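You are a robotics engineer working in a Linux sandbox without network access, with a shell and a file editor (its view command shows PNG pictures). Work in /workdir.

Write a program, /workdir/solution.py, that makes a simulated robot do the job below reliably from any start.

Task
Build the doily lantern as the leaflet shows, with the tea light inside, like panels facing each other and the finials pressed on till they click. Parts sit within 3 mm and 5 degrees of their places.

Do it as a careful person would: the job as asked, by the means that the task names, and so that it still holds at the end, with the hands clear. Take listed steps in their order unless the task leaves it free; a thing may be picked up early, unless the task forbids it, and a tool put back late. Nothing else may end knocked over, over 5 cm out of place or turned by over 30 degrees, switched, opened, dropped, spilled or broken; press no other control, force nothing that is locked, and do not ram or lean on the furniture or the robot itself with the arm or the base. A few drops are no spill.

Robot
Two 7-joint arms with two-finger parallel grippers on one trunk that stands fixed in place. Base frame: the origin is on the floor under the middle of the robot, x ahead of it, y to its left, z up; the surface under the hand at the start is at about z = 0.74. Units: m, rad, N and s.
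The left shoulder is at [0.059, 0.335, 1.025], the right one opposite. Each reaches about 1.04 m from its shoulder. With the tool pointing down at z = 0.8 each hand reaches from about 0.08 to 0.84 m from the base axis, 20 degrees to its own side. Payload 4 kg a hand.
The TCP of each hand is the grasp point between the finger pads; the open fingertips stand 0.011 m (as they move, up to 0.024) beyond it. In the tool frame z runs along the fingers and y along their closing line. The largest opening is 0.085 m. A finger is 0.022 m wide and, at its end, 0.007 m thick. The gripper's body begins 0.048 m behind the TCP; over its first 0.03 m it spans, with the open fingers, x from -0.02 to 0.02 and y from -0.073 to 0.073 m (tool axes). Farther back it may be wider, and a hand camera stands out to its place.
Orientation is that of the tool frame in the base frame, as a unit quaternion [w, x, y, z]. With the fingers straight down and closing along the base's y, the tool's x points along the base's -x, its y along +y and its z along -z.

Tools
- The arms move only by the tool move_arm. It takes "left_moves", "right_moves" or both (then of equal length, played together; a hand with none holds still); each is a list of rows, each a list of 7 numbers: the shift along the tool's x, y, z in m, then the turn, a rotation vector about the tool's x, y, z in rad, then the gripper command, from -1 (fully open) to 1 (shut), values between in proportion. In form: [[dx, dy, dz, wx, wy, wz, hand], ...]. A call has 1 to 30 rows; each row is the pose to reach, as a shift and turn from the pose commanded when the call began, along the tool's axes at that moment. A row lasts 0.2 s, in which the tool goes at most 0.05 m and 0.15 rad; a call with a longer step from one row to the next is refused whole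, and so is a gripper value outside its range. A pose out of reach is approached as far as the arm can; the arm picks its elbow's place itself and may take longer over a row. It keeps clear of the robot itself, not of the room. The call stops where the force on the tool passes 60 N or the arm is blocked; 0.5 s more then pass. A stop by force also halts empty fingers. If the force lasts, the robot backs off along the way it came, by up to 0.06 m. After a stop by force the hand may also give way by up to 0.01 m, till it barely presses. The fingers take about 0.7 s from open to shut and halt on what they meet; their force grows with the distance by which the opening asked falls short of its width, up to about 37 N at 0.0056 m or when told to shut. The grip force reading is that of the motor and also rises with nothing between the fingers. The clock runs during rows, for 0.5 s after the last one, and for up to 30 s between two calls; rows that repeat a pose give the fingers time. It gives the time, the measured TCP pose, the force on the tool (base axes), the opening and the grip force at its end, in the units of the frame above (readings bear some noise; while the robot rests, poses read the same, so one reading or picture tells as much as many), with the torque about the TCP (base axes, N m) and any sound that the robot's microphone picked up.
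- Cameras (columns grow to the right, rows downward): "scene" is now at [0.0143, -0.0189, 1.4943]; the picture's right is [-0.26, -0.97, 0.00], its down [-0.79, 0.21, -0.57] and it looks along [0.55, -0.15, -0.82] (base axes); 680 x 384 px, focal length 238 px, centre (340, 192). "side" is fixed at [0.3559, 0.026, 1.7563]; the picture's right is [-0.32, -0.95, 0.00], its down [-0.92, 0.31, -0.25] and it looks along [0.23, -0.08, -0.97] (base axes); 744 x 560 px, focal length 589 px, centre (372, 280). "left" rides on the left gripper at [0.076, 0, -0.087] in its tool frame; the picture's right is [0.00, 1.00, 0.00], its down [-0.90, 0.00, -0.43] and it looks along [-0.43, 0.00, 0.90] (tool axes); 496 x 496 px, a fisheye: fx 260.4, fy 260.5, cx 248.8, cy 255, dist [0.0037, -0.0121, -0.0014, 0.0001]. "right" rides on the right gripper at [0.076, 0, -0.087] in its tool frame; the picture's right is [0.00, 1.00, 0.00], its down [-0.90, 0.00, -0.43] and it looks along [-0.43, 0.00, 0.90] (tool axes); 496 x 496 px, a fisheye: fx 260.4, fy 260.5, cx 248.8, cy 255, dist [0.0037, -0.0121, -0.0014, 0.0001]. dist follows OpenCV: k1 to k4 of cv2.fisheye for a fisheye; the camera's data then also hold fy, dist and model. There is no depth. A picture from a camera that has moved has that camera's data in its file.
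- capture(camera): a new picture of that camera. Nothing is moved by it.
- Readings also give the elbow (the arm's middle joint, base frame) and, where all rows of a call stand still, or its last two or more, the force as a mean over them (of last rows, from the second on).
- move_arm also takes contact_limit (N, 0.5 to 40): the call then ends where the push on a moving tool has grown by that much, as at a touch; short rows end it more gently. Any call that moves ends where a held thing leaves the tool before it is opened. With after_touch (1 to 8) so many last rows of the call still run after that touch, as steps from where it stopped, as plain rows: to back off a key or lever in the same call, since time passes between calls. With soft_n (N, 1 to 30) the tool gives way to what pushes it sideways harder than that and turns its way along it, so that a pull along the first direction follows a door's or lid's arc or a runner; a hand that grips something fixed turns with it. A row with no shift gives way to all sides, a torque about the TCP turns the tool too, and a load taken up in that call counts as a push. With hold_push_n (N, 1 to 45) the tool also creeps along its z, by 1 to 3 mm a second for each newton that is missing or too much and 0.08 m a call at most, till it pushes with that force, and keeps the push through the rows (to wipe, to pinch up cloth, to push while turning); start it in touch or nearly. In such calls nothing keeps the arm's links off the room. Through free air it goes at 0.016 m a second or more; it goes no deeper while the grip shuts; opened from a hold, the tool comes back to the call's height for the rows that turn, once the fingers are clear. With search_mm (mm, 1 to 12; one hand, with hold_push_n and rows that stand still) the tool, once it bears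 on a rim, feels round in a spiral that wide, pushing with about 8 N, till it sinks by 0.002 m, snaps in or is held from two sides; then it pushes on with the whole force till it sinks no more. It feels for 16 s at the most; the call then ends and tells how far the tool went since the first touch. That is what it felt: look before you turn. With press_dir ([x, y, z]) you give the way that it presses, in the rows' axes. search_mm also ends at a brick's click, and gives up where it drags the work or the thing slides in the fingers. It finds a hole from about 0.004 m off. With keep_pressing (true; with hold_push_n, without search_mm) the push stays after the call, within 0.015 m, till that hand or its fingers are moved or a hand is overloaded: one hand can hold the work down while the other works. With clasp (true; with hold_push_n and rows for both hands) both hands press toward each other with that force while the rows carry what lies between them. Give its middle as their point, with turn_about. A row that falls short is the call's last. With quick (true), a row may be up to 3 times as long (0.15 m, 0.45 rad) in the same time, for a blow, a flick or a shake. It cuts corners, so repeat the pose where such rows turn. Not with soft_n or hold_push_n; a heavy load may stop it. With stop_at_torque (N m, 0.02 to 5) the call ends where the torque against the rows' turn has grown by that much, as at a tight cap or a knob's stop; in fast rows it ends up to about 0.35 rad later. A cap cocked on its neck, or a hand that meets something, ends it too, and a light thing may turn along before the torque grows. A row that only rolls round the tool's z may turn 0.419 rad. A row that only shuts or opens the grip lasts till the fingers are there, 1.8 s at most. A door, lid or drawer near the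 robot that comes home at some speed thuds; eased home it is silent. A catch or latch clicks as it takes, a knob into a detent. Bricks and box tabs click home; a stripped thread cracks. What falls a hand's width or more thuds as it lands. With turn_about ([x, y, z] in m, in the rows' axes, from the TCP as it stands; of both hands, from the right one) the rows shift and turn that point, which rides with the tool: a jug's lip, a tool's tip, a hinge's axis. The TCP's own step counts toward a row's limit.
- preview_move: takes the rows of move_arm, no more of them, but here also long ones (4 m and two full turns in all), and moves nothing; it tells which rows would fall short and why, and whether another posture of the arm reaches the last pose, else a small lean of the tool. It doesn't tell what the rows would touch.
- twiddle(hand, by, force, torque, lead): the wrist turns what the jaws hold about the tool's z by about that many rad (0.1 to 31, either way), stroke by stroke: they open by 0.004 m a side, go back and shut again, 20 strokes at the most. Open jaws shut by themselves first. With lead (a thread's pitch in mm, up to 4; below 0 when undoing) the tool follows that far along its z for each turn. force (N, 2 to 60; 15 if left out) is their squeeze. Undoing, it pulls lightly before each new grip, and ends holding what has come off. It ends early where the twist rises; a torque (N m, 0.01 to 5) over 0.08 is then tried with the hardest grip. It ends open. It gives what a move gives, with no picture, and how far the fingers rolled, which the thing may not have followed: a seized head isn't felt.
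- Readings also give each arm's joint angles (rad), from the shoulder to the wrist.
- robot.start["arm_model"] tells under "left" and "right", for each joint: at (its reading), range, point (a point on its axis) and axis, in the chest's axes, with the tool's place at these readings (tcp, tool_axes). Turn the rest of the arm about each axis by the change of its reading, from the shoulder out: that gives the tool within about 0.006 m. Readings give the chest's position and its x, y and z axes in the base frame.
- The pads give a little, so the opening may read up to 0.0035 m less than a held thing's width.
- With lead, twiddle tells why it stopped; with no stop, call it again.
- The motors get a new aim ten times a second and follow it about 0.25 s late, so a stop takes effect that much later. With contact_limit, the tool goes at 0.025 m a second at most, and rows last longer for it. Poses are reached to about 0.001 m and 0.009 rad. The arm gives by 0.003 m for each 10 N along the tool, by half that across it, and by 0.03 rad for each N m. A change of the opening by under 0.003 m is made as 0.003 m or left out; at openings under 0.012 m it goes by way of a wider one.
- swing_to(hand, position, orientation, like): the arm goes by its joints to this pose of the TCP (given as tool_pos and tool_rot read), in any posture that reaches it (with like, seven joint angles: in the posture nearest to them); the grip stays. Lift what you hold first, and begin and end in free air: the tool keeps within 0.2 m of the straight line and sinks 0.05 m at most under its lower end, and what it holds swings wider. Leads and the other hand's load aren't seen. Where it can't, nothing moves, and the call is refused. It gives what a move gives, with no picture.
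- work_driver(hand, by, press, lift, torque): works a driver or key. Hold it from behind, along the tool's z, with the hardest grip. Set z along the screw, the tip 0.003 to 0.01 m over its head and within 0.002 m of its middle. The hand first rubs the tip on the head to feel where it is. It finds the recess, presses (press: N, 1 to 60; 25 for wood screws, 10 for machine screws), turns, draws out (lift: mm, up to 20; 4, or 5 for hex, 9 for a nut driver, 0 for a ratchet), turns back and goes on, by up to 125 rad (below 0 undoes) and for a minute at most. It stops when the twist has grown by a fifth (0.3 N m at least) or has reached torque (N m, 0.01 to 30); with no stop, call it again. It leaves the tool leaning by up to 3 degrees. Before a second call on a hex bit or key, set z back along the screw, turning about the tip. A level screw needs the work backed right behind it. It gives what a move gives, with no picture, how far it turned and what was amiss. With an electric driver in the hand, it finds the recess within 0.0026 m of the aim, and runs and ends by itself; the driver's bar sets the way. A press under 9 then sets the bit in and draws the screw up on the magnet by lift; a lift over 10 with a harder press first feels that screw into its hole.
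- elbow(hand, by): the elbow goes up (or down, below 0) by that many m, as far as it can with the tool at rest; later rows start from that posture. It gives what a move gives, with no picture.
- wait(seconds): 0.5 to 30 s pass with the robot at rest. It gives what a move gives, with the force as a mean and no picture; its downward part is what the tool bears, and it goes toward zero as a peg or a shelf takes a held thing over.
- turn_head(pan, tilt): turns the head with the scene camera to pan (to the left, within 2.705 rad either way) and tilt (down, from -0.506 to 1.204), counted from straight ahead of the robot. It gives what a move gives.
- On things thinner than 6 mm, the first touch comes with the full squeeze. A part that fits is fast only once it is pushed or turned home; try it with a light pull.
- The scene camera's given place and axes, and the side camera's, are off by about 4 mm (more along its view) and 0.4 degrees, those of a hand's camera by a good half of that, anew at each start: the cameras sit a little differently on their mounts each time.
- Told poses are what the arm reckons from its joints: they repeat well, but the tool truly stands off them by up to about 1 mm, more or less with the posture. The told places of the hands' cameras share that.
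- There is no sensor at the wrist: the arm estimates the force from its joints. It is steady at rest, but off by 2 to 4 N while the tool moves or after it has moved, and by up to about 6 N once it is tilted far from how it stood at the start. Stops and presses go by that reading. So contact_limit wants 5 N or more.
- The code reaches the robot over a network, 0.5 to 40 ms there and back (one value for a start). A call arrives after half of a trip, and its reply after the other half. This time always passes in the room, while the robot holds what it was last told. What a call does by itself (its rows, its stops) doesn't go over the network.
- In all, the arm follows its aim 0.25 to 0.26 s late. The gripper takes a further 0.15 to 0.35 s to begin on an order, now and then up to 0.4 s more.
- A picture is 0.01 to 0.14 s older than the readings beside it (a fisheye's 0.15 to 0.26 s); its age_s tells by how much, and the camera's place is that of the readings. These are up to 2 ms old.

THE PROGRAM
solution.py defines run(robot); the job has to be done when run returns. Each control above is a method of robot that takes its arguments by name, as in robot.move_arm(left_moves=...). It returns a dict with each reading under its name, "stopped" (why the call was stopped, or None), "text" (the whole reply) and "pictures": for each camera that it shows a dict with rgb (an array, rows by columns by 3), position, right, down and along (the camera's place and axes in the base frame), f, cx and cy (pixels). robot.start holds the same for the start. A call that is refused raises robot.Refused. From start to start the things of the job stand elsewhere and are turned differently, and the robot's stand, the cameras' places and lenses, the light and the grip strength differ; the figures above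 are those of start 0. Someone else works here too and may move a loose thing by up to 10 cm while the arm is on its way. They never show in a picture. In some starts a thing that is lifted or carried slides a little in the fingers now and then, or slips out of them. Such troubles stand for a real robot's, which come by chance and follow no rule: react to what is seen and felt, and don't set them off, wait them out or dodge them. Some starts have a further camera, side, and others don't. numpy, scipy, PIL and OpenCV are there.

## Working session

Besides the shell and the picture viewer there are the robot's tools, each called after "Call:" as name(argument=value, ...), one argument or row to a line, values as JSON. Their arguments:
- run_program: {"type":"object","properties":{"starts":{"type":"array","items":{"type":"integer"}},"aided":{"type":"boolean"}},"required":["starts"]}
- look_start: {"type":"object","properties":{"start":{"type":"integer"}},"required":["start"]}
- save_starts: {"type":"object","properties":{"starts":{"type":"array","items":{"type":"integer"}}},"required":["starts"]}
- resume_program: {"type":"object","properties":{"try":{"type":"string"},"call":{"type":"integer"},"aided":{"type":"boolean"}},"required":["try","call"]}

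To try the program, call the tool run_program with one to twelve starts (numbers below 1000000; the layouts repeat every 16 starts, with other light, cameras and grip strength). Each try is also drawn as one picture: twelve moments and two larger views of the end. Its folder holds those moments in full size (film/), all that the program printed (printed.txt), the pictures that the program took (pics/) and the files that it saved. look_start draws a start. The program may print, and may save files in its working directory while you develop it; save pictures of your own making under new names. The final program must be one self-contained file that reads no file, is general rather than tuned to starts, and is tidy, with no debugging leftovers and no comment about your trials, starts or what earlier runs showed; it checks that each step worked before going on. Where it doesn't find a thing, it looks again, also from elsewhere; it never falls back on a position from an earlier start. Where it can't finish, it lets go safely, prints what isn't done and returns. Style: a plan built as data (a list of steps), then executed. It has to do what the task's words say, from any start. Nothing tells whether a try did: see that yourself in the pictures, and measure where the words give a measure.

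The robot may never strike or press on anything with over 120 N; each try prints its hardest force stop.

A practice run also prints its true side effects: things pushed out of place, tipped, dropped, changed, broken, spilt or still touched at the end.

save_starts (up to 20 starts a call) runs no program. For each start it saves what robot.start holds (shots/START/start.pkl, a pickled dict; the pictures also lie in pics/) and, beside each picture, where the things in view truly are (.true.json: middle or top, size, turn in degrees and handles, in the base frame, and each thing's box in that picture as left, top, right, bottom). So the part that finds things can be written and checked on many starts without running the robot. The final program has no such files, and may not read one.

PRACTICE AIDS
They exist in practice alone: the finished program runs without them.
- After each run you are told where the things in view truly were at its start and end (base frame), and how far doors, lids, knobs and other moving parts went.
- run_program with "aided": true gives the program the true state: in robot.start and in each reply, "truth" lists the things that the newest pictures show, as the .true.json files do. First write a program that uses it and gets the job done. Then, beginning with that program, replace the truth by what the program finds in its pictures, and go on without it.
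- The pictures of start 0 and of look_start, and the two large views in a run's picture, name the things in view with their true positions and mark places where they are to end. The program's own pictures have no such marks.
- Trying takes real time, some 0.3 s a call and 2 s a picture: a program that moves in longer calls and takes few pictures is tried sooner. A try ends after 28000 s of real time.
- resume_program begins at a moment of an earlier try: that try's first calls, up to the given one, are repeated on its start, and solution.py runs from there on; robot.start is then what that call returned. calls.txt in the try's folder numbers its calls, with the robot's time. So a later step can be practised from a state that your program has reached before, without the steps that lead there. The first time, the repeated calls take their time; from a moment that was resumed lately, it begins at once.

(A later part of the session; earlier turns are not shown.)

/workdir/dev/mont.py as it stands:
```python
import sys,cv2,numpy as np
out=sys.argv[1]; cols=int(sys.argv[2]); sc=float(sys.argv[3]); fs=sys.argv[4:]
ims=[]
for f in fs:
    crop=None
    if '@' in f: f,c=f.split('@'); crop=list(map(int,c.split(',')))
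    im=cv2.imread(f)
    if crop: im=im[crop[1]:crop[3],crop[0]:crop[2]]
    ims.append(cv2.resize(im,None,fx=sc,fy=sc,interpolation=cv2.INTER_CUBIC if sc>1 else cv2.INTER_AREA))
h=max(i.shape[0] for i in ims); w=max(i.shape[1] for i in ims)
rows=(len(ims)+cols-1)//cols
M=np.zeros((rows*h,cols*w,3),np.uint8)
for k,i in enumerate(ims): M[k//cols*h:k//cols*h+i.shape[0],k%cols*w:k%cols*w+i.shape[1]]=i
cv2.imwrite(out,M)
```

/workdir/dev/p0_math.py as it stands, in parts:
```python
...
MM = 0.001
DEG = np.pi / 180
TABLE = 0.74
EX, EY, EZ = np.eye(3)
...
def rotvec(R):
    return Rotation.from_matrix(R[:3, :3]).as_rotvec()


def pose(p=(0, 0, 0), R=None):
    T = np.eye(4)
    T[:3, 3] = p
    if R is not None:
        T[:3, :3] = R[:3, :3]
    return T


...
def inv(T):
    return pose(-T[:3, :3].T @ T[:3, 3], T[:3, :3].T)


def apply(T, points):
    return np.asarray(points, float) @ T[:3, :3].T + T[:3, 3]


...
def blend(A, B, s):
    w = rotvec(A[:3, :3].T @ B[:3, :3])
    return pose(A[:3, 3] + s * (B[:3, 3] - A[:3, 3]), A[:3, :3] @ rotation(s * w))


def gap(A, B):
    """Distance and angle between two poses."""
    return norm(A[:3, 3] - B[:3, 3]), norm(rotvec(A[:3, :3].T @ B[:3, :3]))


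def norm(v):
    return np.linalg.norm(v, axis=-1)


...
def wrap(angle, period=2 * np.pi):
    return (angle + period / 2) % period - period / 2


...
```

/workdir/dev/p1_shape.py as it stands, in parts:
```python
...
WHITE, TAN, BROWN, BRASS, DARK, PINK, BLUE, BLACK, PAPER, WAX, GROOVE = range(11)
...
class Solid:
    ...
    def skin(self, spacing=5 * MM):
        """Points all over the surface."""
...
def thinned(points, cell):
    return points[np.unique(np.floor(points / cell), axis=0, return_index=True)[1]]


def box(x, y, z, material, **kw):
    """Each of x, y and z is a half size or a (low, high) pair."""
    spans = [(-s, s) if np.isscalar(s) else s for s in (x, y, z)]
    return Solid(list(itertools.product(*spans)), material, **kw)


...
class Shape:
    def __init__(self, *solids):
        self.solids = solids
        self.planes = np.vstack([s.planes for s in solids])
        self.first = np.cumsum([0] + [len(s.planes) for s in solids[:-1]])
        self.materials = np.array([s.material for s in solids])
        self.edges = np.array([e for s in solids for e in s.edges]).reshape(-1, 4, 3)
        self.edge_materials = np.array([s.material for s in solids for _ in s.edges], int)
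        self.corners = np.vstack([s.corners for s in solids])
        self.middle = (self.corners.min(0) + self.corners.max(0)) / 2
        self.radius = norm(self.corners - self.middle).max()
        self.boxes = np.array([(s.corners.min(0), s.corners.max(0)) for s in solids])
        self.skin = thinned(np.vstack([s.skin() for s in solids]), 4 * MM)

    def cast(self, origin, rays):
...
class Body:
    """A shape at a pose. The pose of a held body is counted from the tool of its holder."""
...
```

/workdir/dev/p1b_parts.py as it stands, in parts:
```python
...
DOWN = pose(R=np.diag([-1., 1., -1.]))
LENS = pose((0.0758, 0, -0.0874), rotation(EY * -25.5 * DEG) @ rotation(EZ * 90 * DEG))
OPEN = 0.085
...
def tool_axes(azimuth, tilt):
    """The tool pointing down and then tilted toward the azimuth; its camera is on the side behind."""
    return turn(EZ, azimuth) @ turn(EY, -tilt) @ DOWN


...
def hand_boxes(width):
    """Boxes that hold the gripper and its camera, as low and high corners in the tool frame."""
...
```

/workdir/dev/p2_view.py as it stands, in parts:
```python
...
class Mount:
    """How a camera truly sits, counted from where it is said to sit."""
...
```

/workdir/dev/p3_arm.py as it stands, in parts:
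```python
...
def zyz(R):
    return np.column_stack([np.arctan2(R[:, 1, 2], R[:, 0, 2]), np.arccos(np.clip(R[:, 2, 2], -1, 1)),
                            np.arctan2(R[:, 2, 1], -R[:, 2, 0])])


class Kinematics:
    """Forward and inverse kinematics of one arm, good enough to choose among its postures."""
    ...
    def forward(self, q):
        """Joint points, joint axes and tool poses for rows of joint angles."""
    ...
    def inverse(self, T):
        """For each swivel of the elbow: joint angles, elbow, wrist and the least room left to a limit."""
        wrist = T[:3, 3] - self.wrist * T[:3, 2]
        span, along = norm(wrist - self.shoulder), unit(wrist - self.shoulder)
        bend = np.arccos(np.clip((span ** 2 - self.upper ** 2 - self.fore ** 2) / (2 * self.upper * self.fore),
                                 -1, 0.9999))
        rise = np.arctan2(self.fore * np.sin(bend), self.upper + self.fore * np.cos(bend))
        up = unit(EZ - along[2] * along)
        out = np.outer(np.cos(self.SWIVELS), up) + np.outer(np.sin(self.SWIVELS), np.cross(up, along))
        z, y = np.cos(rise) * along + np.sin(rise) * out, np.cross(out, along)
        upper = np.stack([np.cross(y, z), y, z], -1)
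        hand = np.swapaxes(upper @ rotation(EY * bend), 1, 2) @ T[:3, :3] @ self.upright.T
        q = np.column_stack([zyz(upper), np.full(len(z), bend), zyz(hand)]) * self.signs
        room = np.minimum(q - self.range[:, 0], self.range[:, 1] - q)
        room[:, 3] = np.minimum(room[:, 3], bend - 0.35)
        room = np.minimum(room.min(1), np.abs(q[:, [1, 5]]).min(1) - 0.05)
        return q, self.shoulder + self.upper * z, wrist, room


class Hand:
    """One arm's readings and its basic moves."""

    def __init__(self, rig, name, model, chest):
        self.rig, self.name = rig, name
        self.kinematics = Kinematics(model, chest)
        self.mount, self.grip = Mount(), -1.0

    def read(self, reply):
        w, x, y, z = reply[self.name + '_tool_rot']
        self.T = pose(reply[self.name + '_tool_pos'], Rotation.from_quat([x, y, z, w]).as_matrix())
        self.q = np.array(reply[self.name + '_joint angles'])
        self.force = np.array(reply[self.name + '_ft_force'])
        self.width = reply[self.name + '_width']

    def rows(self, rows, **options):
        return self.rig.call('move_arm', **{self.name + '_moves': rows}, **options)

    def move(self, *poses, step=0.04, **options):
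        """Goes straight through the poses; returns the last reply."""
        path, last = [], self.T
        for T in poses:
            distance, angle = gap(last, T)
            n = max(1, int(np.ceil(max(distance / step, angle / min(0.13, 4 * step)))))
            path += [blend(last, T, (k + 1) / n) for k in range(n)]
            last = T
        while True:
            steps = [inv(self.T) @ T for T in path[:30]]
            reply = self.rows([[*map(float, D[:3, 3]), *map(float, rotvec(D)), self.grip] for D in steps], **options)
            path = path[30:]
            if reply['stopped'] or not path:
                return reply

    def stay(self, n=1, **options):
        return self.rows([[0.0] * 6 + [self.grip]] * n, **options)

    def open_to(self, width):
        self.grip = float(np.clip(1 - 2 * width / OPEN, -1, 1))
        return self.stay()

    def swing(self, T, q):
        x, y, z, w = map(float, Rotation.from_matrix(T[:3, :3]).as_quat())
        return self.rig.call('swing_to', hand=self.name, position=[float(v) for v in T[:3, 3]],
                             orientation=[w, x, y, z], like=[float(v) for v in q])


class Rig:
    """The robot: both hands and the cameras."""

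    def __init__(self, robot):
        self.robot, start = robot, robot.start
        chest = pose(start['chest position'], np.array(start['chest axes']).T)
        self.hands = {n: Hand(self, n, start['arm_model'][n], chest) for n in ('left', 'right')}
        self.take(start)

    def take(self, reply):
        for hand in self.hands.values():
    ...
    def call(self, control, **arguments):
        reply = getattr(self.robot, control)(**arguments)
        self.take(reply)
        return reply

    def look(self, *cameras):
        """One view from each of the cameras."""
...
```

```bash
cd /workdir/dev; python - <<'E'
s=open('p1_shape.py').read()
s=s.replace("""        self.skin = thinned(np.vstack([s.skin() for s in solids]), 4 * MM)
""","""        self.skin = np.vstack([thinned(self.corners, 3 * MM), thinned(np.vstack([s.skin() for s in solids]), 8 * MM)])
""")
open('p1_shape.py','w').write(s)
s=open('p3_arm.py').read()
a=s.index('class Hand:'); b=s.index('class Rig:')
s=s[:a]+'''class Hand:
    """One arm's readings and its basic moves. T is the measured pose of the tool and aim the commanded one."""

    def __init__(self, rig, name, model, chest):
        self.rig, self.name, self.side = rig, name, 1 if name == 'left' else -1
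        self.kinematics = Kinematics(model, chest)
        self.mount, self.grip, self.aim, self.load = Mount(), -1.0, None, None

    def read(self, reply):
        w, x, y, z = reply[self.name + '_tool_rot']
        self.T = pose(reply[self.name + '_tool_pos'], Rotation.from_quat([x, y, z, w]).as_matrix())
        self.q = np.array(reply[self.name + '_joint angles'])
        self.elbow = np.array(reply[self.name + '_elbow'])
        self.force = np.array(reply[self.name + '_ft_force'])
        self.width = reply[self.name + '_width']
        if self.aim is None:
            self.aim = self.T

    def play(self, path, **options):
        """One call of move_arm through these poses."""
        steps = [inv(self.aim) @ T for T in path]
        rows = [[*map(float, D[:3, 3]), *map(float, rotvec(D)), self.grip] for D in steps]
        reply = self.rig.call('move_arm', **{self.name + '_moves': rows}, **options)
        if 'hold_push_n' in options:
            self.aim = self.T
        elif reply['stopped']:
            line = [blend(A, B, s) for A, B in zip([self.aim] + path, path) for s in np.linspace(0, 1, 21)]
            self.aim = min(line, key=lambda T: norm(T[:3, 3] - self.T[:3, 3]))
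        else:
            self.aim = path[-1]
        return reply

    def move(self, *poses, step=0.03, **options):
        """Goes straight through the poses; returns why it was stopped, or None."""
        path, last = [], self.aim
        for T in poses:
            distance, angle = gap(last, T)
            n = max(1, int(np.ceil(max(distance / step, angle / min(0.13, 4 * step)))))
            path += [blend(last, T, (k + 1) / n) for k in range(n)]
            last = T
        for first in range(0, len(path), 30):
            stopped = self.play(path[first:first + 30], **options)['stopped']
            if stopped:
                return stopped

    def stay(self, n=1, **options):
        return self.play([self.aim] * n, **options)

    def open_to(self, width):
        self.grip = float(np.clip(1 - 2 * width / OPEN, -1, 1))
        self.stay()

    def swing(self, T, q):
        """Goes by the joints to a pose, in the posture nearest to q; returns why it was stopped, or None."""
        x, y, z, w = map(float, Rotation.from_matrix(T[:3, :3]).as_quat())
        stopped = self.rig.call('swing_to', hand=self.name, position=[float(v) for v in T[:3, 3]],
                                orientation=[w, x, y, z], like=[float(v) for v in q])['stopped']
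        self.aim = self.T if stopped else T
        return stopped


'''+s[b:]
s=s.replace("""        self.take(start)

    def take""","""        self.left, self.right = self.hands['left'], self.hands['right']
        self.left.other, self.right.other = self.right, self.left
        self.take(start)

    def take""")
open('p3_arm.py','w').write(s)
E
cat > p4_space.py <<'E'
# ---------------------------------------------------------------- free space and ways through it

LINK_RADII = np.array([.062, .052, .048])
WRIST_END = 0.135
BOX_CORNERS = np.array(list(itertools.product((0, 1), repeat=3)))


class Trouble(Exception):
    """A step did not go as planned."""


def box_distance(points, boxes):
    """For each box, the signed distance of the nearest point."""
    if not len(points):
        return np.full(len(boxes), np.inf)
    out = np.abs(points[:, None] - boxes.mean(1)) - (boxes[:, 1] - boxes[:, 0]) / 2
    return (norm(np.maximum(out, 0)) + np.minimum(out.max(-1), 0)).min(0)


def box_corners(boxes):
    return boxes[:, BOX_CORNERS, np.arange(3)]


def segment_distance(points, a, b):
    along = np.clip((points - a) @ (b - a) / norm(b - a) ** 2, 0, 1)
    return norm(points - a - along[:, None] * (b - a))


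@functools.lru_cache(None)
def hand_skin(width):
    return Shape(*[box(*zip(lo, hi), BLACK, edged=False) for lo, hi in hand_boxes(width)]).skin


def arm_line(hand, T, elbow):
    """Shoulder, elbow, wrist and the end of the wrist's link."""
    return np.array([hand.kinematics.shoulder, elbow, *apply(T, [-EZ * hand.kinematics.wrist, -EZ * WRIST_END])])


class Space:
    """What one arm has to keep clear of: things, walls, the table and, unless it is alone, the other arm."""

    def __init__(self, scene, hand, ignore=(), alone=False):
        self.hand, self.walls = hand, scene.walls
        clouds = [apply(b.T, b.shape.skin) for b in scene.bodies if b.holder is None and b not in ignore]
        self.links, self.link_radii = np.zeros((0, 3)), np.zeros(0)
        if not alone:
            other = hand.other
            clouds.append(apply(other.T, hand_skin(round(other.width, 2))))
            if other.load:
                clouds.append(apply(other.T @ other.load.T, other.load.shape.skin))
            line = arm_line(other, other.T, other.elbow)
            self.links = np.vstack([np.linspace(a, b, 12) for a, b in zip(line, line[1:])])
            self.link_radii = np.repeat(LINK_RADII, 12)
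        self.points = np.vstack(clouds + [np.zeros((0, 3))])

    def box_gaps(self, T, boxes):
        """How far each box, given in the frame T, is from the nearest obstacle."""
        local = apply(inv(T), self.points)
        local = local[np.all((local > boxes[:, 0].min(0) - .03) & (local < boxes[:, 1].max(0) + .03), 1)]
        corners = apply(T, box_corners(boxes))
        gaps = [box_distance(local, boxes), corners[..., 2].min(1) - TABLE,
                (corners @ self.walls[:, :3].T + self.walls[:, 3]).min((1, 2))]
        for radius in np.unique(self.link_radii):
            gaps.append(box_distance(apply(inv(T), self.links[self.link_radii == radius]), boxes) - radius - .02)
        return np.min(gaps, 0)

    def link_gaps(self, T, elbow):
        line = arm_line(self.hand, T, elbow)
        high = self.points[self.points[:, 2] > line[1:, 2].min() - 0.1]
        gaps = []
        for a, b, radius in zip(line, line[1:], LINK_RADII):
            near = np.r_[segment_distance(high, a, b), segment_distance(self.links, a, b) - self.link_radii - .02,
                         self.walls @ np.r_[b, 1], b[2] - TABLE]
            gaps.append(near.min() - radius)
        return np.array(gaps)

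    def gaps(self, T, elbow, width, load=None):
        """Clearance of each piece of the gripper, the arm and the load, a shape at a pose in the tool frame."""
        gaps = [self.box_gaps(T, hand_boxes(width)), self.link_gaps(T, elbow)]
        if load:
            gaps.append(self.box_gaps(T @ load.T, load.shape.boxes))
        return np.concatenate(gaps)

    def posture(self, poses, width):
        """The best posture for a run of nearby poses, as its cost and the joint angles at the first one."""
        kinematics, cost, solutions = self.hand.kinematics, 0, []
        for T in poses:
            q, elbow, _, room = kinematics.inverse(T)
            to_wall = (elbow @ self.walls[:, :3].T + self.walls[:, 3]).min(1) - LINK_RADII[0]
            wrapped = np.abs(q - solutions[0][0]).max(1) > 1.2 if solutions else False
            cost = np.maximum(cost, np.where((room < 0.1) | (to_wall < 0.02) | wrapped, np.inf,
                                             3 * np.exp(-np.maximum(room, 0) / 0.15) + np.exp(-to_wall / 0.03)))
            if np.isinf(cost).all():
                return np.inf, None
            solutions.append((q, elbow))
        cost = cost + 0.4 * (kinematics.SWIVELS - 0.2 * self.hand.side) ** 2
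        best = np.argmin(cost + 0.01 * np.abs(solutions[0][0] - self.hand.q).max(1))
        cost = cost[best]
        for T, (_, elbow) in zip(poses, solutions):
            gaps = self.gaps(T, elbow[best], width)
            gaps[[2, 3, 6, 7]] -= 0.004
            gaps[8:] -= 0.008
            if gaps.min() < 0:
                return np.inf, None
            cost += 0.5 * np.exp(-gaps / 0.005).sum() / len(poses)
        return cost, solutions[0][0][best]

    def clear(self, a, b, margin):
        """Whether the arm stays clear while its joints go from a to b."""
        hand = self.hand
        q = np.linspace(a, b, int(np.abs(b - a) @ (.7, .7, .5, .6, .35, .45, .12) / 0.02) + 2)
        joints, _, tools = hand.kinematics.forward(q)
        order = np.random.default_rng(0).permutation(len(q))
        return all(np.all(self.gaps(tools[i], joints[i, 3], hand.width, hand.load) > margin) for i in order)

    def routes(self, q):
        """Chains of postures that lead clear of everything from the present one to q, the shortest first."""
        hand, start = self.hand, self.hand.q
        joints, _, tools = hand.kinematics.forward(np.array([start, q]))
        at_ends = np.minimum(*[self.gaps(T, j[3], hand.width, hand.load) for T, j in zip(tools, joints)])
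        margin = np.minimum(at_ends - 0.004, 0.022)
        lift = -np.eye(7)[1] * hand.kinematics.signs[1]
        fold = np.eye(7)[3] * hand.kinematics.signs[3]
        chains = [[]]
        for up in [a * lift + b * fold for a, b in ((.08, 0), (.16, 0), (.26, 0), (.3, .2), (.42, .15), (.55, .35))]:
            chains += [[(start + q) / 2 + up], [start + up], [q + up], [start + up, q + up]]
        for up in (.3 * lift + .2 * fold, .55 * lift + .35 * fold):
            chains += [[start + up, np.r_[start[:k], q[k:]] + up, q + up] for k in (6, 4)]
            chains += [[start + up, np.r_[q[:k], start[k:]] + up, q + up] for k in (6, 4)]
        limits = hand.kinematics.range
        for chain in chains:
            chain = [start] + [np.clip(v, limits[:, 0] + .1, limits[:, 1] - .1) for v in chain] + [q]
            if all(self.clear(a, b, margin) for a, b in zip(chain, chain[1:])):
                yield chain


def legs(kinematics, a, b):
    """Splits a joint move into pieces over which the tool neither sags nor swings wide."""
    points = kinematics.forward(np.linspace(a, b, 15))[2][:, :3, 3]
    sag = points[[0, -1], 2].min() - points[:, 2].min()
    wide = segment_distance(points, points[0], points[-1] + 1e-6).max()
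    if sag < 0.03 and wide < 0.12:
        return [b]
    return legs(kinematics, a, (a + b) / 2) + legs(kinematics, (a + b) / 2, b)


def follow(hand, chain, T):
    """Swings through a chain of postures, the last of which has the tool at T."""
    stops = [q for a, b in zip(chain, chain[1:]) for q in legs(hand.kinematics, a, b)]
    tools = list(hand.kinematics.forward(np.array(stops))[2][:-1]) + [T]
    for q, tool in zip(stops, tools):
        stopped = hand.swing(tool, q)
        if stopped:
            raise Trouble(f'the {hand.name} arm was stopped on its way: {stopped}')


def travel(scene, hand, T, q, may_park=True):
    """Takes the tool through free air to T in the posture q, parking the other arm if it is in the way."""
    for _ in range(3):
        for chain in itertools.islice(Space(scene, hand).routes(q), 4):
            try:
                return follow(hand, chain, T)
            except hand.rig.robot.Refused:
                if norm(hand.q - chain[0]) > 0.02:
                    break
        else:
            if not may_park:
                break
            park(scene, hand.other)
            may_park = False
    raise Trouble(f'the {hand.name} arm found no free way')


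def park(scene, hand):
    """Takes a hand to its own side, high over the table's near edge."""
    home = pose((0.30, 0.38 * hand.side, 1.08), DOWN)
    if norm(hand.T[:3, 3] - home[:3, 3]) > 0.03:
        q = hand.kinematics.inverse(home)[0][len(Kinematics.SWIVELS) // 2]
        q[6] = np.clip(hand.q[6], -2.7, 2.7)
        travel(scene, hand, hand.kinematics.forward(q[None])[2][0], q, may_park=False)


def camera_at(target, distance, azimuth, pitch):
    """The tool pose at which the hand's camera looks at a point, pitched that far below the horizontal."""
    C = tool_axes(azimuth, 64.5 * DEG - pitch) @ LENS
    return pose(target - C[:3, 2] * distance, C) @ inv(LENS)


E
cat > mk.sh <<'E'
#!/bin/bash
cd /workdir/dev; cat p0_math.py p1_shape.py p1b_parts.py p2_view.py p3_arm.py p4_space.py "$@" trace.py > ../solution.py
E
cat > e5.py <<'E'
class Sc: 
    bodies=[]; walls=np.array([[0,1,0,.58],[-1,0,.25,.80-.25*.74]])
def lens_at(p,az,pitch): return camera_at(np.array(p),0,az*DEG,pitch*DEG)
SURVEY={'left':[((.55,.10,1.16),-25,75),((.40,.36,1.13),-30,50),((.36,.10,1.13),0,50)],
        'right':[((.55,-.28,1.16),35,75),((.36,-.33,1.13),10,50),((.50,-.10,1.13),55,50)]}
def run(robot):
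    rig=Rig(robot); sc=Sc(); sc.bodies=[Body('zone',Shape(box((.35,.9),(-.55,.45),(.92,.93),WHITE,edged=False)),np.eye(4))]
    sc.bodies[0].shape.skin=thinned(sc.bodies[0].shape.skin,.025)
    for h in (rig.left,rig.right):
        park(sc,h.other)
        for p,az,pitch in SURVEY[h.name]:
            T=lens_at(p,az,pitch); c,q=Space(sc,h).posture([T],h.width); print(h.name,p,round(c,2),q)
            travel(sc,h,T,q); rig.look(h.name)
E
cat > fake.py <<'E'
import pickle
class FakeRobot:
    class Refused(Exception): pass
    def __init__(s,n): s.start=pickle.load(open(f'/workdir/shots/{n}/start.pkl','rb')); s.state=dict(s.start); s.log=[]
    def swing_to(s,hand,position,orientation,like):
        st=s.state; st[hand+'_tool_pos']=position; st[hand+'_tool_rot']=orientation; st[hand+'_joint angles']=like
        ch=pose(s.start['chest position'],np.array(s.start['chest axes']).T)
        st[hand+'_elbow']=Kinematics(s.start['arm_model'][hand],ch).forward(np.array([like]))[0][0,3]; s.log.append((hand,np.round(position,2)))
        return dict(st)
    def capture(s,camera): return s.start
E
python - <<'E'
import time
for f in ['p0_math','p1_shape','p1b_parts','p2_view','p3_arm','p4_space','e5','fake']: exec(open(f'/workdir/dev/{f}.py').read())
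np.set_printoptions(precision=2,suppress=True,linewidth=200)
t=time.time(); r=FakeRobot(0); run(r); print(r.log,time.time()-t)
E
```

```text
Traceback (most recent call last):
  File "<stdin>", line 4, in <module>
  File "<string>", line 10, in run
  File "<string>", line 180, in park
  File "<string>", line 171, in travel
Trouble: the right arm found no free way
```

```bash
cd /workdir/dev; python - <<'E'
import time
for f in ['p0_math','p1_shape','p1b_parts','p2_view','p3_arm','p4_space','e5','fake']: exec(open(f'/workdir/dev/{f}.py').read())
np.set_printoptions(precision=3,suppress=True,linewidth=200)
r=FakeRobot(0); rig=Rig(r); sc=Sc(); h=rig.right
home = pose((0.30, 0.38 * h.side, 1.08), DOWN)
q = h.kinematics.inverse(home)[0]; print(q[8],h.q,h.kinematics.signs)
sp=Space(sc,h); print(sp.gaps(h.T,h.elbow,h.width))
j,_,t=h.kinematics.forward(q[8:9]); print(sp.gaps(t[0],j[0,3],h.width),t[0])
E
```

```text
[ 2.936  0.156 -3.142  1.889 -0.     1.408 -2.935] [-0.637  0.599 -1.281  1.599  0.581  1.381  2.433] [ 1.  1. -1.  1. -1.  1. -1.]
[0.261 0.268 0.289 0.299 0.261 0.255 0.246 0.235 0.236 0.266 0.271 0.291 0.291 0.291 0.262 0.042 0.258 0.263]
[0.267 0.267 0.267 0.267 0.174 0.169 0.16  0.149 0.149 0.179 0.184 0.205 0.204 0.204 0.176 0.219 0.172 0.177] [[-1.    -0.001  0.     0.305]
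 [-0.001  1.     0.    -0.355]
 [-0.     0.    -1.     1.08 ]
 [ 0.     0.     0.     1.   ]]
```

```bash
cd /workdir/dev; python - <<'E'
s=open('p3_arm.py').read()
s=s.replace("""        q = np.column_stack([zyz(upper), np.full(len(z), bend), zyz(hand)]) * self.signs
""","""        shoulder = zyz(upper)
        back = np.abs(shoulder[:, 0]) + np.abs(shoulder[:, 2]) > np.pi
        shoulder[back] = wrap(shoulder[back] * (1, -1, 1) + (np.pi, 0, np.pi))
        q = np.column_stack([shoulder, np.full(len(z), bend), zyz(hand)]) * self.signs
""")
open('p3_arm.py','w').write(s)
s=open('p4_space.py').read()
s=s.replace("0.30, 0.38 * hand.side","0.38, 0.38 * hand.side")
open('p4_space.py','w').write(s)
E
python - <<'E'
import time
for f in ['p0_math','p1_shape','p1b_parts','p2_view','p3_arm','p4_space','e5','fake']: exec(open(f'/workdir/dev/{f}.py').read())
np.set_printoptions(precision=2,suppress=True,linewidth=200)
for n in (0,5,9):
    t=time.time(); r=FakeRobot(n); run(r); print([(a[0],*map(float,b)) for a,b in r.log],time.time()-t)
E
```

```text
left (0.55, 0.1, 1.16) inf NoneTraceback (most recent call last):
  File "<stdin>", line 5, in <module>
  File "<string>", line 13, in run
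  File "<string>", line 160, in travel
  File "<string>", line 119, in routes
ValueError: setting an array element with a sequence. The requested array has an inhomogeneous shape after 1 dimensions. The detected shape was (2,) + inhomogeneous part.
```

```bash
cd /workdir/dev; python - <<'E'
import time
for f in ['p0_math','p1_shape','p1b_parts','p2_view','p3_arm','p4_space','e5','fake']: exec(open(f'/workdir/dev/{f}.py').read())
np.set_printoptions(precision=2,suppress=True,linewidth=200)
r=FakeRobot(0); rig=Rig(r); sc=Sc()
for h,L in ((rig.left,[((.56,.16,1.15),az,60) for az in(-90,-70,-50,0,30)]+[((.40,.36,1.13),az,50) for az in(-50,-30,0)]+[((.36,.08,1.13),az,50) for az in(-10,0,10,20)]),
   (rig.right,[((.56,-.3,1.15),az,60) for az in(-30,0,30,60,90)]+[((.36,-.33,1.13),az,50) for az in(-20,-10,0,10,20,30)]+[((.52,-.10,1.14),az,52) for az in(40,55,70,90)])):
    for p,az,pitch in L:
        T=lens_at(p,az,pitch); c,q=Space(sc,h,alone=True).posture([T],h.width); print(h.name,p,az,round(c,2),q,T[:3,3])
E
```

```text
left (0.56, 0.16, 1.15) -90 0.11 [ 0.34  0.6  -0.2   0.97  0.04  1.55 -2.07] [0.56 0.08 1.07]
left (0.56, 0.16, 1.15) -70 0.13 [ 0.33  0.65 -0.18  0.88  0.06  1.57 -2.39] [0.59 0.08 1.07]
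left (0.56, 0.16, 1.15) -50 0.19 [ 0.45  0.69  0.18  0.81 -0.15  1.59 -2.59] [0.61 0.1  1.07]
left (0.56, 0.16, 1.15) 0 0.26 [ 0.06  0.75 -0.68  0.78  0.49  1.65  2.63] [0.64 0.16 1.07]
left (0.56, 0.16, 1.15) 30 0.14 [ 0.17  0.65 -0.18  0.87  0.17  1.58  2.31] [0.63 0.2  1.07]
left (0.4, 0.36, 1.13) -50 0.4 [-1.12  0.37 -1.46  1.71  0.25  1.18 -2.64] [0.46 0.29 1.06]
left (0.4, 0.36, 1.13) -30 0.49 [ 1.01  0.46  1.56  1.7  -0.69  1.34 -1.97] [0.48 0.31 1.06]
left (0.4, 0.36, 1.13) 0 0.25 [-1.13  0.54 -1.64  1.69  0.68  1.29  2.56] [0.5  0.36 1.06]
left (0.36, 0.08, 1.13) -10 0.23 [-0.21  0.58 -1.47  1.56  0.8   1.41  2.02] [0.45 0.06 1.06]
left (0.36, 0.08, 1.13) 0 0.23 [-0.22  0.58 -1.47  1.56  0.82  1.45  1.85] [0.46 0.08 1.06]
left (0.36, 0.08, 1.13) 10 0.23 [-0.23  0.57 -1.48  1.57  0.82  1.49  1.69] [0.45 0.1  1.06]
left (0.36, 0.08, 1.13) 20 0.24 [-0.22  0.49 -1.37  1.57  0.74  1.46  1.6 ] [0.45 0.11 1.06]
right (0.56, -0.3, 1.15) -30 0.11 [-0.09  0.6  -0.2   0.96  0.15  1.52  2.55] [ 0.63 -0.34  1.07]
right (0.56, -0.3, 1.15) 0 0.51 [-0.34  0.77 -1.04  0.92  0.68  1.66  2.72] [ 0.64 -0.3   1.07]
right (0.56, -0.3, 1.15) 30 0.22 [ 0.28  0.62  0.38  0.95 -0.26  1.54 -2.59] [ 0.63 -0.26  1.07]
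right (0.56, -0.3, 1.15) 60 0.1 [-0.05  0.57 -0.41  1.04  0.16  1.51 -2.39] [ 0.6  -0.23  1.07]
right (0.56, -0.3, 1.15) 90 0.14 [-0.18  0.54 -0.66  1.16  0.25  1.51 -1.98] [ 0.56 -0.22  1.07]
right (0.36, -0.33, 1.13) -20 0.65 [-1.31  0.35 -1.68  1.8   0.55  1.22  2.3 ] [ 0.45 -0.36  1.06]
right (0.36, -0.33, 1.13) -10 0.54 [ 1.21  0.52  1.81  1.8  -0.63  1.27 -2.6 ] [ 0.45 -0.35  1.06]
right (0.36, -0.33, 1.13) 0 0.52 [ 1.21  0.52  1.81  1.8  -0.67  1.29 -2.44] [ 0.46 -0.33  1.06]
right (0.36, -0.33, 1.13) 10 0.52 [ 1.22  0.52  1.81  1.8  -0.7   1.32 -2.27] [ 0.45 -0.31  1.06]
right (0.36, -0.33, 1.13) 20 0.52 [ 1.24  0.52  1.81  1.8  -0.72  1.36 -2.1 ] [ 0.45 -0.3   1.06]
right (0.36, -0.33, 1.13) 30 0.52 [ 1.25  0.52  1.82  1.81 -0.74  1.39 -1.94] [ 0.44 -0.28  1.06]
right (0.52, -0.1, 1.14) 40 0.38 [ 0.83  0.65  0.77  1.03 -0.54  1.42 -2.63] [ 0.59 -0.04  1.07]
right (0.52, -0.1, 1.14) 55 0.17 [ 0.59  0.56  0.21  1.04 -0.23  1.36 -2.58] [ 0.57 -0.02  1.07]
right (0.52, -0.1, 1.14) 70 0.11 [ 0.39  0.55 -0.21  1.06 -0.02  1.37 -2.48] [ 0.55 -0.01  1.07]
right (0.52, -0.1, 1.14) 90 0.1 [ 0.2   0.58 -0.62  1.09  0.16  1.42 -2.29] [ 0.52 -0.01  1.07]
```

```bash
cd /workdir/dev; python - <<'E'
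s=open('e5.py').read()
a=s.index('SURVEY=');b=s.index('def run')
s=s[:a]+"""SURVEY={'left':[((.36,.08,1.13),0,50),((.56,.16,1.15),-70,60),((.40,.36,1.13),-30,50)],
        'right':[((.56,-.3,1.15),-30,60),((.36,-.33,1.13),10,50),((.52,-.10,1.14),70,52)]}
"""+s[b:]
s=s.replace("; print(h.name,p,round(c,2),q)","")
open('e5.py','w').write(s)
E
python - <<'E'
import time
for f in ['p0_math','p1_shape','p1b_parts','p2_view','p3_arm','p4_space','e5','fake']: exec(open(f'/workdir/dev/{f}.py').read())
np.set_printoptions(precision=2,suppress=True,linewidth=200)
for n in range(16):
    t=time.time(); r=FakeRobot(n); run(r); print(n,len(r.log),round(time.time()-t,1),end='; ')
E
./mk.sh e5.py
```

```text
0 13 0.7; 1 13 0.7; 2 13 0.7; 3 13 0.7; 4 13 0.7; 5 14 0.8; 6 13 0.7; 7 13 0.7; 8 13 0.7; 9 14 0.8; 10 13 0.7; 11 13 0.7; 12 13 0.7; 13 13 0.7; 14 13 0.7; 15 13 0.7; 
```

Call:
run_program(
  starts=[0,1,2,3,4,5,6,7],
)

```text
start 0: the program ran to its end; ended at 57 s after 19 calls; force stops 0; side effects: none; picture: runs/006_start0/film.png
truly, at the start (base frame, m): lantern base middle [0.626, -0.103, 0.757], turned 41.0 degrees; lantern post middle [0.692, 0.212, 0.819], turned 79.0 degrees; lantern post middle [0.682, 0.165, 0.819], turned 79.0 degrees; lantern post middle [0.673, 0.117, 0.819], turned -11.0 degrees; lantern post middle [0.663, 0.07, 0.819], turned -101.0 degrees; tea light middle [0.368, -0.041, 0.758], turned 164.0 degrees; doily panel middle [0.564, 0.157, 0.799], turned -7.0 degrees; doily panel middle [0.555, 0.082, 0.799], turned -7.0 degrees; doily panel middle [0.56, 0.119, 0.799], turned -7.0 degrees; doily panel middle [0.55, 0.044, 0.799], turned -7.0 degrees; lantern roof middle [0.591, -0.419, 0.764], turned -133.0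 degrees; brass finial middle [0.64, -0.275, 0.748], turned -36.0 degrees; brass finial middle [0.48, -0.257, 0.748], turned 160.0 degrees; brass finial middle [0.472, -0.056, 0.748], turned -75.0 degrees; brass finial middle [0.724, -0.247, 0.748], turned 25.0 degrees; panel rack middle [0.558, 0.103, 0.749], turned -97.0 degrees
truly, at the end (base frame, m): lantern base middle [0.626, -0.103, 0.757], turned 41.0 degrees; lantern post middle [0.692, 0.212, 0.819], turned 79.0 degrees; lantern post middle [0.682, 0.165, 0.819], turned 79.0 degrees; lantern post middle [0.673, 0.117, 0.819], turned -11.0 degrees; lantern post middle [0.663, 0.07, 0.819], turned -101.0 degrees; tea light middle [0.368, -0.041, 0.758], turned 164.0 degrees; doily panel middle [0.564, 0.157, 0.799], turned -7.0 degrees; doily panel middle [0.555, 0.082, 0.799], turned -7.0 degrees; doily panel middle [0.56, 0.119, 0.799], turned -7.0 degrees; doily panel middle [0.55, 0.044, 0.799], turned -7.0 degrees; lantern roof middle [0.591, -0.419, 0.764], turned -133.0 degrees; brass finial middle [0.64, -0.275, 0.748], turned -36.0 degrees; brass finial middle [0.48, -0.257, 0.748], turned 160.0 degrees; brass finial middle [0.472, -0.056, 0.748], turned -75.0 degrees; brass finial middle [0.724, -0.247, 0.748], turned 25.0 degrees; panel rack middle [0.558, 0.103, 0.749], turned -97.0 degrees

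start 1: the program ran to its end; ended at 56 s after 19 calls; force stops 0; side effects: none; picture: runs/006_start1/film.png
truly, at the start (base frame, m): lantern base middle [0.656, -0.07, 0.757], turned -23.0 degrees; lantern post middle [0.76, 0.255, 0.819], turned 70.0 degrees; lantern post middle [0.743, 0.21, 0.819], turned 70.0 degrees; lantern post middle [0.727, 0.165, 0.819], turned -20.0 degrees; lantern post middle [0.711, 0.12, 0.819], turned -110.0 degrees; tea light middle [0.568, -0.196, 0.758], turned -26.0 degrees; doily panel middle [0.541, 0.178, 0.799], turned -7.0 degrees; doily panel middle [0.531, 0.102, 0.799], turned -7.0 degrees; doily panel middle [0.536, 0.14, 0.799], turned -7.0 degrees; doily panel middle [0.527, 0.065, 0.799], turned -7.0 degrees; lantern roof middle [0.709, -0.294, 0.764], turned 18.0 degrees; brass finial middle [0.771, -0.085, 0.748], turned -128.0 degrees; brass finial middle [0.468, -0.085, 0.748], turned -112.0 degrees; brass finial middle [0.687, -0.184, 0.748], turned -34.0 degrees; brass finial middle [0.503, -0.384, 0.748], turned -137.0 degrees; letter l block middle [0.56, 0.355, 0.756], turned -97.0 degrees
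truly, at the end (base frame, m): lantern base middle [0.656, -0.07, 0.757], turned -23.0 degrees; lantern post middle [0.76, 0.255, 0.819], turned 70.0 degrees; lantern post middle [0.743, 0.21, 0.819], turned 70.0 degrees; lantern post middle [0.727, 0.165, 0.819], turned -20.0 degrees; lantern post middle [0.711, 0.12, 0.819], turned -110.0 degrees; tea light middle [0.568, -0.196, 0.758], turned -26.0 degrees; doily panel middle [0.541, 0.178, 0.799], turned -7.0 degrees; doily panel middle [0.531, 0.102, 0.799], turned -7.0 degrees; doily panel middle [0.536, 0.14, 0.799], turned -7.0 degrees; doily panel middle [0.527, 0.065, 0.799], turned -7.0 degrees; lantern roof middle [0.709, -0.294, 0.764], turned 18.0 degrees; brass finial middle [0.771, -0.085, 0.748], turned -128.0 degrees; brass finial middle [0.468, -0.085, 0.748], turned -112.0 degrees; brass finial middle [0.687, -0.184, 0.748], turned -34.0 degrees; brass finial middle [0.503, -0.384, 0.748], turned -137.0 degrees; panel rack middle [0.534, 0.124, 0.749], turned -97.0 degrees

start 2: the program ran to its end; ended at 56 s after 19 calls; force stops 0; side effects: none; picture: runs/006_start2/film.png
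truly, at the start (base frame, m): lantern base middle [0.452, -0.011, 0.757], turned -66.0 degrees; lantern post middle [0.766, 0.269, 0.819], turned 76.0 degrees; lantern post middle [0.755, 0.222, 0.819], turned 76.0 degrees; lantern post middle [0.744, 0.176, 0.819], turned -14.0 degrees; lantern post middle [0.733, 0.129, 0.819], turned -104.0 degrees; tea light middle [0.635, -0.244, 0.758], turned 26.0 degrees; doily panel middle [0.579, 0.246, 0.799], turned 8.0 degrees; doily panel middle [0.589, 0.17, 0.799], turned 8.0 degrees; doily panel middle [0.584, 0.208, 0.799], turned 8.0 degrees; doily panel middle [0.594, 0.133, 0.799], turned 8.0 degrees; lantern roof middle [0.753, 0.014, 0.764], turned -91.0 degrees; brass finial middle [0.698, -0.147, 0.748], turned -87.0 degrees; brass finial middle [0.677, -0.1, 0.748], turned 43.0 degrees; brass finial middle [0.491, -0.162, 0.748], turned 162.0 degrees; brass finial middle [0.6, -0.135, 0.748], turned 59.0 degrees; panel rack middle [0.586, 0.192, 0.749], turned -82.0 degrees
truly, at the end (base frame, m): lantern base middle [0.452, -0.011, 0.757], turned -66.0 degrees; lantern post middle [0.766, 0.269, 0.819], turned 76.0 degrees; lantern post middle [0.755, 0.222, 0.819], turned 76.0 degrees; lantern post middle [0.744, 0.176, 0.819], turned -14.0 degrees; lantern post middle [0.733, 0.129, 0.819], turned -104.0 degrees; tea light middle [0.635, -0.244, 0.758], turned 26.0 degrees; doily panel middle [0.579, 0.246, 0.799], turned 8.0 degrees; doily panel middle [0.589, 0.17, 0.799], turned 8.0 degrees; doily panel middle [0.584, 0.208, 0.799], turned 8.0 degrees; doily panel middle [0.594, 0.133, 0.799], turned 8.0 degrees; lantern roof middle [0.753, 0.014, 0.764], turned -91.0 degrees; brass finial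 middle [0.698, -0.147, 0.748], turned -87.0 degrees; brass finial middle [0.677, -0.1, 0.748], turned 43.0 degrees; brass finial middle [0.491, -0.162, 0.748], turned 162.0 degrees; brass finial middle [0.6, -0.135, 0.748], turned 59.0 degrees; letter l block middle [0.56, 0.405, 0.756], turned -97.0 degrees

start 3: the program ran to its end; ended at 57 s after 19 calls; force stops 0; side effects: none; picture: runs/006_start3/film.png
truly, at the start (base frame, m): lantern base middle [0.655, -0.078, 0.757], turned -4.0 degrees; lantern post middle [0.687, 0.245, 0.819], turned 124.0 degrees; lantern post middle [0.713, 0.205, 0.819], turned 124.0 degrees; lantern post middle [0.74, 0.165, 0.819], turned 34.0 degrees; lantern post middle [0.767, 0.126, 0.819], turned -56.0 degrees; tea light middle [0.77, -0.401, 0.758], turned 168.0 degrees; doily panel middle [0.519, 0.201, 0.799], turned -13.0 degrees; doily panel middle [0.503, 0.127, 0.799], turned -13.0 degrees; doily panel middle [0.511, 0.164, 0.799], turned -13.0 degrees; doily panel middle [0.494, 0.09, 0.799], turned -13.0 degrees; lantern roof middle [0.74, -0.242, 0.764], turned 102.0 degrees; brass finial middle [0.553, 0.002, 0.748], turned 143.0 degrees; brass finial middle [0.561, -0.204, 0.748], turned 130.0 degrees; brass finial middle [0.771, -0.095, 0.748], turned 56.0 degrees; brass finial middle [0.474, 0.021, 0.748], turned 56.0 degrees; panel rack middle [0.507, 0.148, 0.749], turned -103.0 degrees
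truly, at the end (base frame, m): lantern base middle [0.655, -0.078, 0.757], turned -4.0 degrees; lantern post middle [0.687, 0.245, 0.819], turned 124.0 degrees; lantern post middle [0.713, 0.205, 0.819], turned 124.0 degrees; lantern post middle [0.74, 0.165, 0.819], turned 34.0 degrees; lantern post middle [0.767, 0.126, 0.819], turned -56.0 degrees; tea light middle [0.77, -0.401, 0.758], turned 168.0 degrees; doily panel middle [0.519, 0.201, 0.799], turned -13.0 degrees; doily panel middle [0.503, 0.127, 0.799], turned -13.0 degrees; doily panel middle [0.511, 0.164, 0.799], turned -13.0 degrees; doily panel middle [0.494, 0.09, 0.799], turned -13.0 degrees; lantern roof middle [0.74, -0.242, 0.764], turned 102.0 degrees; brass finial middle [0.553, 0.002, 0.748], turned 143.0 degrees; brass finial middle [0.561, -0.204, 0.748], turned 130.0 degrees; brass finial middle [0.771, -0.095, 0.748], turned 56.0 degrees; brass finial middle [0.474, 0.021, 0.748], turned 56.0 degrees; panel rack middle [0.507, 0.148, 0.749], turned -103.0 degrees

start 4: the program ran to its end; ended at 56 s after 19 calls; force stops 0; side effects: none; picture: runs/006_start4/film.png
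truly, at the start (base frame, m): lantern base middle [0.61, -0.069, 0.757], turned 58.0 degrees; lantern post middle [0.695, 0.273, 0.819], turned 94.0 degrees; lantern post middle [0.698, 0.225, 0.819], turned 94.0 degrees; lantern post middle [0.701, 0.177, 0.819], turned 4.0 degrees; lantern post middle [0.704, 0.129, 0.819], turned -86.0 degrees; tea light middle [0.367, 0.037, 0.758], turned -81.0 degrees; doily panel middle [0.481, 0.237, 0.799], turned 7.0 degrees; doily panel middle [0.49, 0.161, 0.799], turned 7.0 degrees; doily panel middle [0.485, 0.199, 0.799], turned 7.0 degrees; doily panel middle [0.495, 0.124, 0.799], turned 7.0 degrees; lantern roof middle [0.498, -0.325, 0.764], turned -5.0 degrees; brass finial middle [0.656, -0.201, 0.748], turned -171.0 degrees; brass finial middle [0.59, -0.202, 0.748], turned -83.0 degrees; brass finial middle [0.7, -0.232, 0.748], turned 141.0 degrees; brass finial middle [0.398, -0.074, 0.748], turned 127.0 degrees; panel rack middle [0.487, 0.183, 0.749], turned -83.0 degrees
truly, at the end (base frame, m): lantern base middle [0.61, -0.069, 0.757], turned 58.0 degrees; lantern post middle [0.695, 0.273, 0.819], turned 94.0 degrees; lantern post middle [0.698, 0.225, 0.819], turned 94.0 degrees; lantern post middle [0.701, 0.177, 0.819], turned 4.0 degrees; lantern post middle [0.704, 0.129, 0.819], turned -86.0 degrees; tea light middle [0.367, 0.037, 0.758], turned -81.0 degrees; doily panel middle [0.481, 0.237, 0.799], turned 7.0 degrees; doily panel middle [0.49, 0.161, 0.799], turned 7.0 degrees; doily panel middle [0.485, 0.199, 0.799], turned 7.0 degrees; doily panel middle [0.495, 0.124, 0.799], turned 7.0 degrees; lantern roof middle [0.498, -0.325, 0.764], turned -5.0 degrees; brass finial middle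 [0.656, -0.201, 0.748], turned -171.0 degrees; brass finial middle [0.59, -0.202, 0.748], turned -83.0 degrees; brass finial middle [0.7, -0.232, 0.748], turned 141.0 degrees; brass finial middle [0.398, -0.074, 0.748], turned 127.0 degrees; letter l block middle [0.51, 0.405, 0.756], turned -97.0 degrees

start 5: the program ran to its end; ended at 68 s after 20 calls; force stops 0; side effects: none; picture: runs/006_start5/film.png
truly, at the start (base frame, m): lantern base middle [0.385, 0.074, 0.757], turned -91.0 degrees; lantern post middle [0.659, 0.289, 0.819], turned 120.0 degrees; lantern post middle [0.683, 0.247, 0.819], turned 120.0 degrees; lantern post middle [0.707, 0.205, 0.819], turned 30.0 degrees; lantern post middle [0.731, 0.164, 0.819], turned -60.0 degrees; tea light middle [0.621, 0.091, 0.758], turned -5.0 degrees; doily panel middle [0.477, 0.325, 0.799], turned 19.0 degrees; doily panel middle [0.501, 0.253, 0.799], turned 19.0 degrees; doily panel middle [0.489, 0.289, 0.799], turned 19.0 degrees; doily panel middle [0.514, 0.217, 0.799], turned 19.0 degrees; lantern roof middle [0.62, -0.235, 0.764], turned 173.0 degrees; brass finial middle [0.702, -0.082, 0.748], turned 84.0 degrees; brass finial middle [0.629, -0.131, 0.748], turned -140.0 degrees; brass finial middle [0.575, -0.08, 0.748], turned -142.0 degrees; brass finial middle [0.721, 0.0, 0.748], turned 133.0 degrees; letter l block middle [0.51, 0.455, 0.756], turned -97.0 degrees
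truly, at the end (base frame, m): lantern base middle [0.385, 0.074, 0.757], turned -91.0 degrees; lantern post middle [0.659, 0.289, 0.819], turned 120.0 degrees; lantern post middle [0.683, 0.247, 0.819], turned 120.0 degrees; lantern post middle [0.707, 0.205, 0.819], turned 30.0 degrees; lantern post middle [0.731, 0.164, 0.819], turned -60.0 degrees; tea light middle [0.621, 0.091, 0.758], turned -5.0 degrees; doily panel middle [0.477, 0.325, 0.799], turned 19.0 degrees; doily panel middle [0.501, 0.253, 0.799], turned 19.0 degrees; doily panel middle [0.489, 0.289, 0.799], turned 19.0 degrees; doily panel middle [0.514, 0.217, 0.799], turned 19.0 degrees; lantern roof middle [0.62, -0.235, 0.764], turned 173.0 degrees; brass finial middle [0.702, -0.082, 0.748], turned 84.0 degrees; brass finial middle [0.629, -0.131, 0.748], turned -140.0 degrees; brass finial middle [0.575, -0.08, 0.748], turned -142.0 degrees; brass finial middle [0.721, 0.0, 0.748], turned 133.0 degrees; letter l block middle [0.51, 0.455, 0.756], turned -97.0 degrees

start 6: the program ran to its end; ended at 58 s after 19 calls; force stops 0; side effects: none; picture: runs/006_start6/film.png
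truly, at the start (base frame, m): lantern base middle [0.399, -0.071, 0.757], turned 172.0 degrees; lantern post middle [0.76, 0.159, 0.819], turned 64.0 degrees; lantern post middle [0.739, 0.116, 0.819], turned 64.0 degrees; lantern post middle [0.717, 0.073, 0.819], turned -26.0 degrees; lantern post middle [0.696, 0.03, 0.819], turned -116.0 degrees; tea light middle [0.449, -0.295, 0.758], turned 141.0 degrees; doily panel middle [0.576, 0.112, 0.799], turned -3.0 degrees; doily panel middle [0.572, 0.036, 0.799], turned -3.0 degrees; doily panel middle [0.574, 0.074, 0.799], turned -3.0 degrees; doily panel middle [0.57, -0.001, 0.799], turned -3.0 degrees; lantern roof middle [0.655, -0.36, 0.764], turned 25.0 degrees; brass finial middle [0.704, -0.138, 0.748], turned 84.0 degrees; brass finial middle [0.459, -0.397, 0.748], turned -68.0 degrees; brass finial middle [0.709, -0.199, 0.748], turned 61.0 degrees; brass finial middle [0.505, -0.158, 0.748], turned 58.0 degrees; panel rack middle [0.573, 0.058, 0.749], turned -93.0 degrees
truly, at the end (base frame, m): lantern base middle [0.399, -0.071, 0.757], turned 172.0 degrees; lantern post middle [0.76, 0.159, 0.819], turned 64.0 degrees; lantern post middle [0.739, 0.116, 0.819], turned 64.0 degrees; lantern post middle [0.717, 0.073, 0.819], turned -26.0 degrees; lantern post middle [0.696, 0.03, 0.819], turned -116.0 degrees; tea light middle [0.449, -0.295, 0.758], turned 141.0 degrees; doily panel middle [0.576, 0.112, 0.799], turned -3.0 degrees; doily panel middle [0.572, 0.036, 0.799], turned -3.0 degrees; doily panel middle [0.574, 0.074, 0.799], turned -3.0 degrees; doily panel middle [0.57, -0.001, 0.799], turned -3.0 degrees; lantern roof middle [0.655, -0.36, 0.764], turned 25.0 degrees; brass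 finial middle [0.704, -0.138, 0.748], turned 84.0 degrees; brass finial middle [0.459, -0.397, 0.748], turned -68.0 degrees; brass finial middle [0.709, -0.199, 0.748], turned 61.0 degrees; brass finial middle [0.505, -0.158, 0.748], turned 58.0 degrees; panel rack middle [0.573, 0.058, 0.749], turned -93.0 degrees

start 7: the program ran to its end; ended at 57 s after 19 calls; force stops 0; side effects: none; picture: runs/006_start7/film.png
truly, at the start (base frame, m): lantern base middle [0.618, 0.049, 0.757], turned 93.0 degrees; lantern post middle [0.683, 0.308, 0.819], turned 76.0 degrees; lantern post middle [0.672, 0.262, 0.819], turned 76.0 degrees; lantern post middle [0.66, 0.215, 0.819], turned -14.0 degrees; lantern post middle [0.649, 0.168, 0.819], turned -104.0 degrees; tea light middle [0.536, -0.114, 0.758], turned 49.0 degrees; doily panel middle [0.491, 0.28, 0.799], turned 17.0 degrees; doily panel middle [0.514, 0.207, 0.799], turned 17.0 degrees; doily panel middle [0.503, 0.244, 0.799], turned 17.0 degrees; doily panel middle [0.525, 0.171, 0.799], turned 17.0 degrees; lantern roof middle [0.668, -0.201, 0.764], turned -89.0 degrees; brass finial middle [0.404, -0.09, 0.748], turned -35.0 degrees; brass finial middle [0.516, -0.034, 0.748], turned 24.0 degrees; brass finial middle [0.748, 0.09, 0.748], turned 35.0 degrees; brass finial middle [0.431, -0.014, 0.748], turned 173.0 degrees; panel rack middle [0.508, 0.228, 0.749], turned -73.0 degrees
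truly, at the end (base frame, m): lantern base middle [0.618, 0.049, 0.757], turned 93.0 degrees; lantern post middle [0.683, 0.308, 0.819], turned 76.0 degrees; lantern post middle [0.672, 0.262, 0.819], turned 76.0 degrees; lantern post middle [0.66, 0.215, 0.819], turned -14.0 degrees; lantern post middle [0.649, 0.168, 0.819], turned -104.0 degrees; tea light middle [0.536, -0.114, 0.758], turned 49.0 degrees; doily panel middle [0.491, 0.28, 0.799], turned 17.0 degrees; doily panel middle [0.514, 0.207, 0.799], turned 17.0 degrees; doily panel middle [0.503, 0.244, 0.799], turned 17.0 degrees; doily panel middle [0.525, 0.171, 0.799], turned 17.0 degrees; lantern roof middle [0.668, -0.201, 0.764], turned -89.0 degrees; brass finial middle [0.404, -0.09, 0.748], turned -35.0 degrees; brass finial middle [0.516, -0.034, 0.748], turned 24.0 degrees; brass finial middle [0.748, 0.09, 0.748], turned 35.0 degrees; brass finial middle [0.431, -0.014, 0.748], turned 173.0 degrees; letter l block middle [0.51, 0.455, 0.756], turned -97.0 degrees
```

```bash
cd /workdir; python dev/mont.py /tmp/m.png 3 1 $(ls runs/006_start3/pics/*.png | grep -v /000_); cat runs/006_start3/trace.txt | cut -c1-160
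```

```text
#1 t=4 R swing   -> p=[379.6, -378.4, 1080.3] F=[1.2, -0.6, 0.2] w=85.0 g=0.1 
#2 t=7 L swing   -> p=[455.3, 79.6, 1064.7] F=[0.3, 0.5, -1.8] w=85.0 g=0.1 
#3 look left
#4 t=14 L swing   -> p=[505.7, 91.7, 1032.2] F=[-0.7, 0.6, -0.4] w=85.0 g=0.1 
#5 t=20 L swing   -> p=[588.1, 82.7, 1068.9] F=[0.4, -0.5, -0.3] w=85.0 g=0.1 
#6 look left
#7 t=24 L swing   -> p=[538.5, 194.7, 1020.2] F=[-0.6, -0.9, 0.0] w=85.0 g=0.1 
#8 t=27 L swing   -> p=[482.6, 312.2, 1064.0] F=[-1.0, 0.0, -0.6] w=85.0 g=0.0 
#9 look left
#10 t=30 L swing   -> p=[422.2, 344.2, 1034.9] F=[-0.2, 0.8, -0.9] w=85.0 g=0.0 
#11 t=32 L swing   -> p=[380.0, 378.2, 1079.7] F=[0.3, 1.0, -0.7] w=85.0 g=0.0 
#12 t=35 R swing   -> p=[631.9, -340.4, 1069.0] F=[0.4, 0.1, -0.1] w=85.0 g=0.1 
#13 look right
#14 t=43 R swing   -> p=[531.5, -315.7, 1004.9] F=[-0.3, -0.3, -0.3] w=85.0 g=0.1 
#15 t=50 R swing   -> p=[454.5, -313.5, 1064.3] F=[1.3, 1.8, 0.0] w=85.0 g=0.0 
#16 look right
#17 t=54 R swing   -> p=[513.8, -188.9, 1002.4] F=[1.2, -0.3, 0.6] w=85.0 g=0.0 
#18 t=57 R swing   -> p=[552.1, -12.0, 1071.3] F=[1.1, -1.9, 0.4] w=85.0 g=0.1 
#19 look right
```

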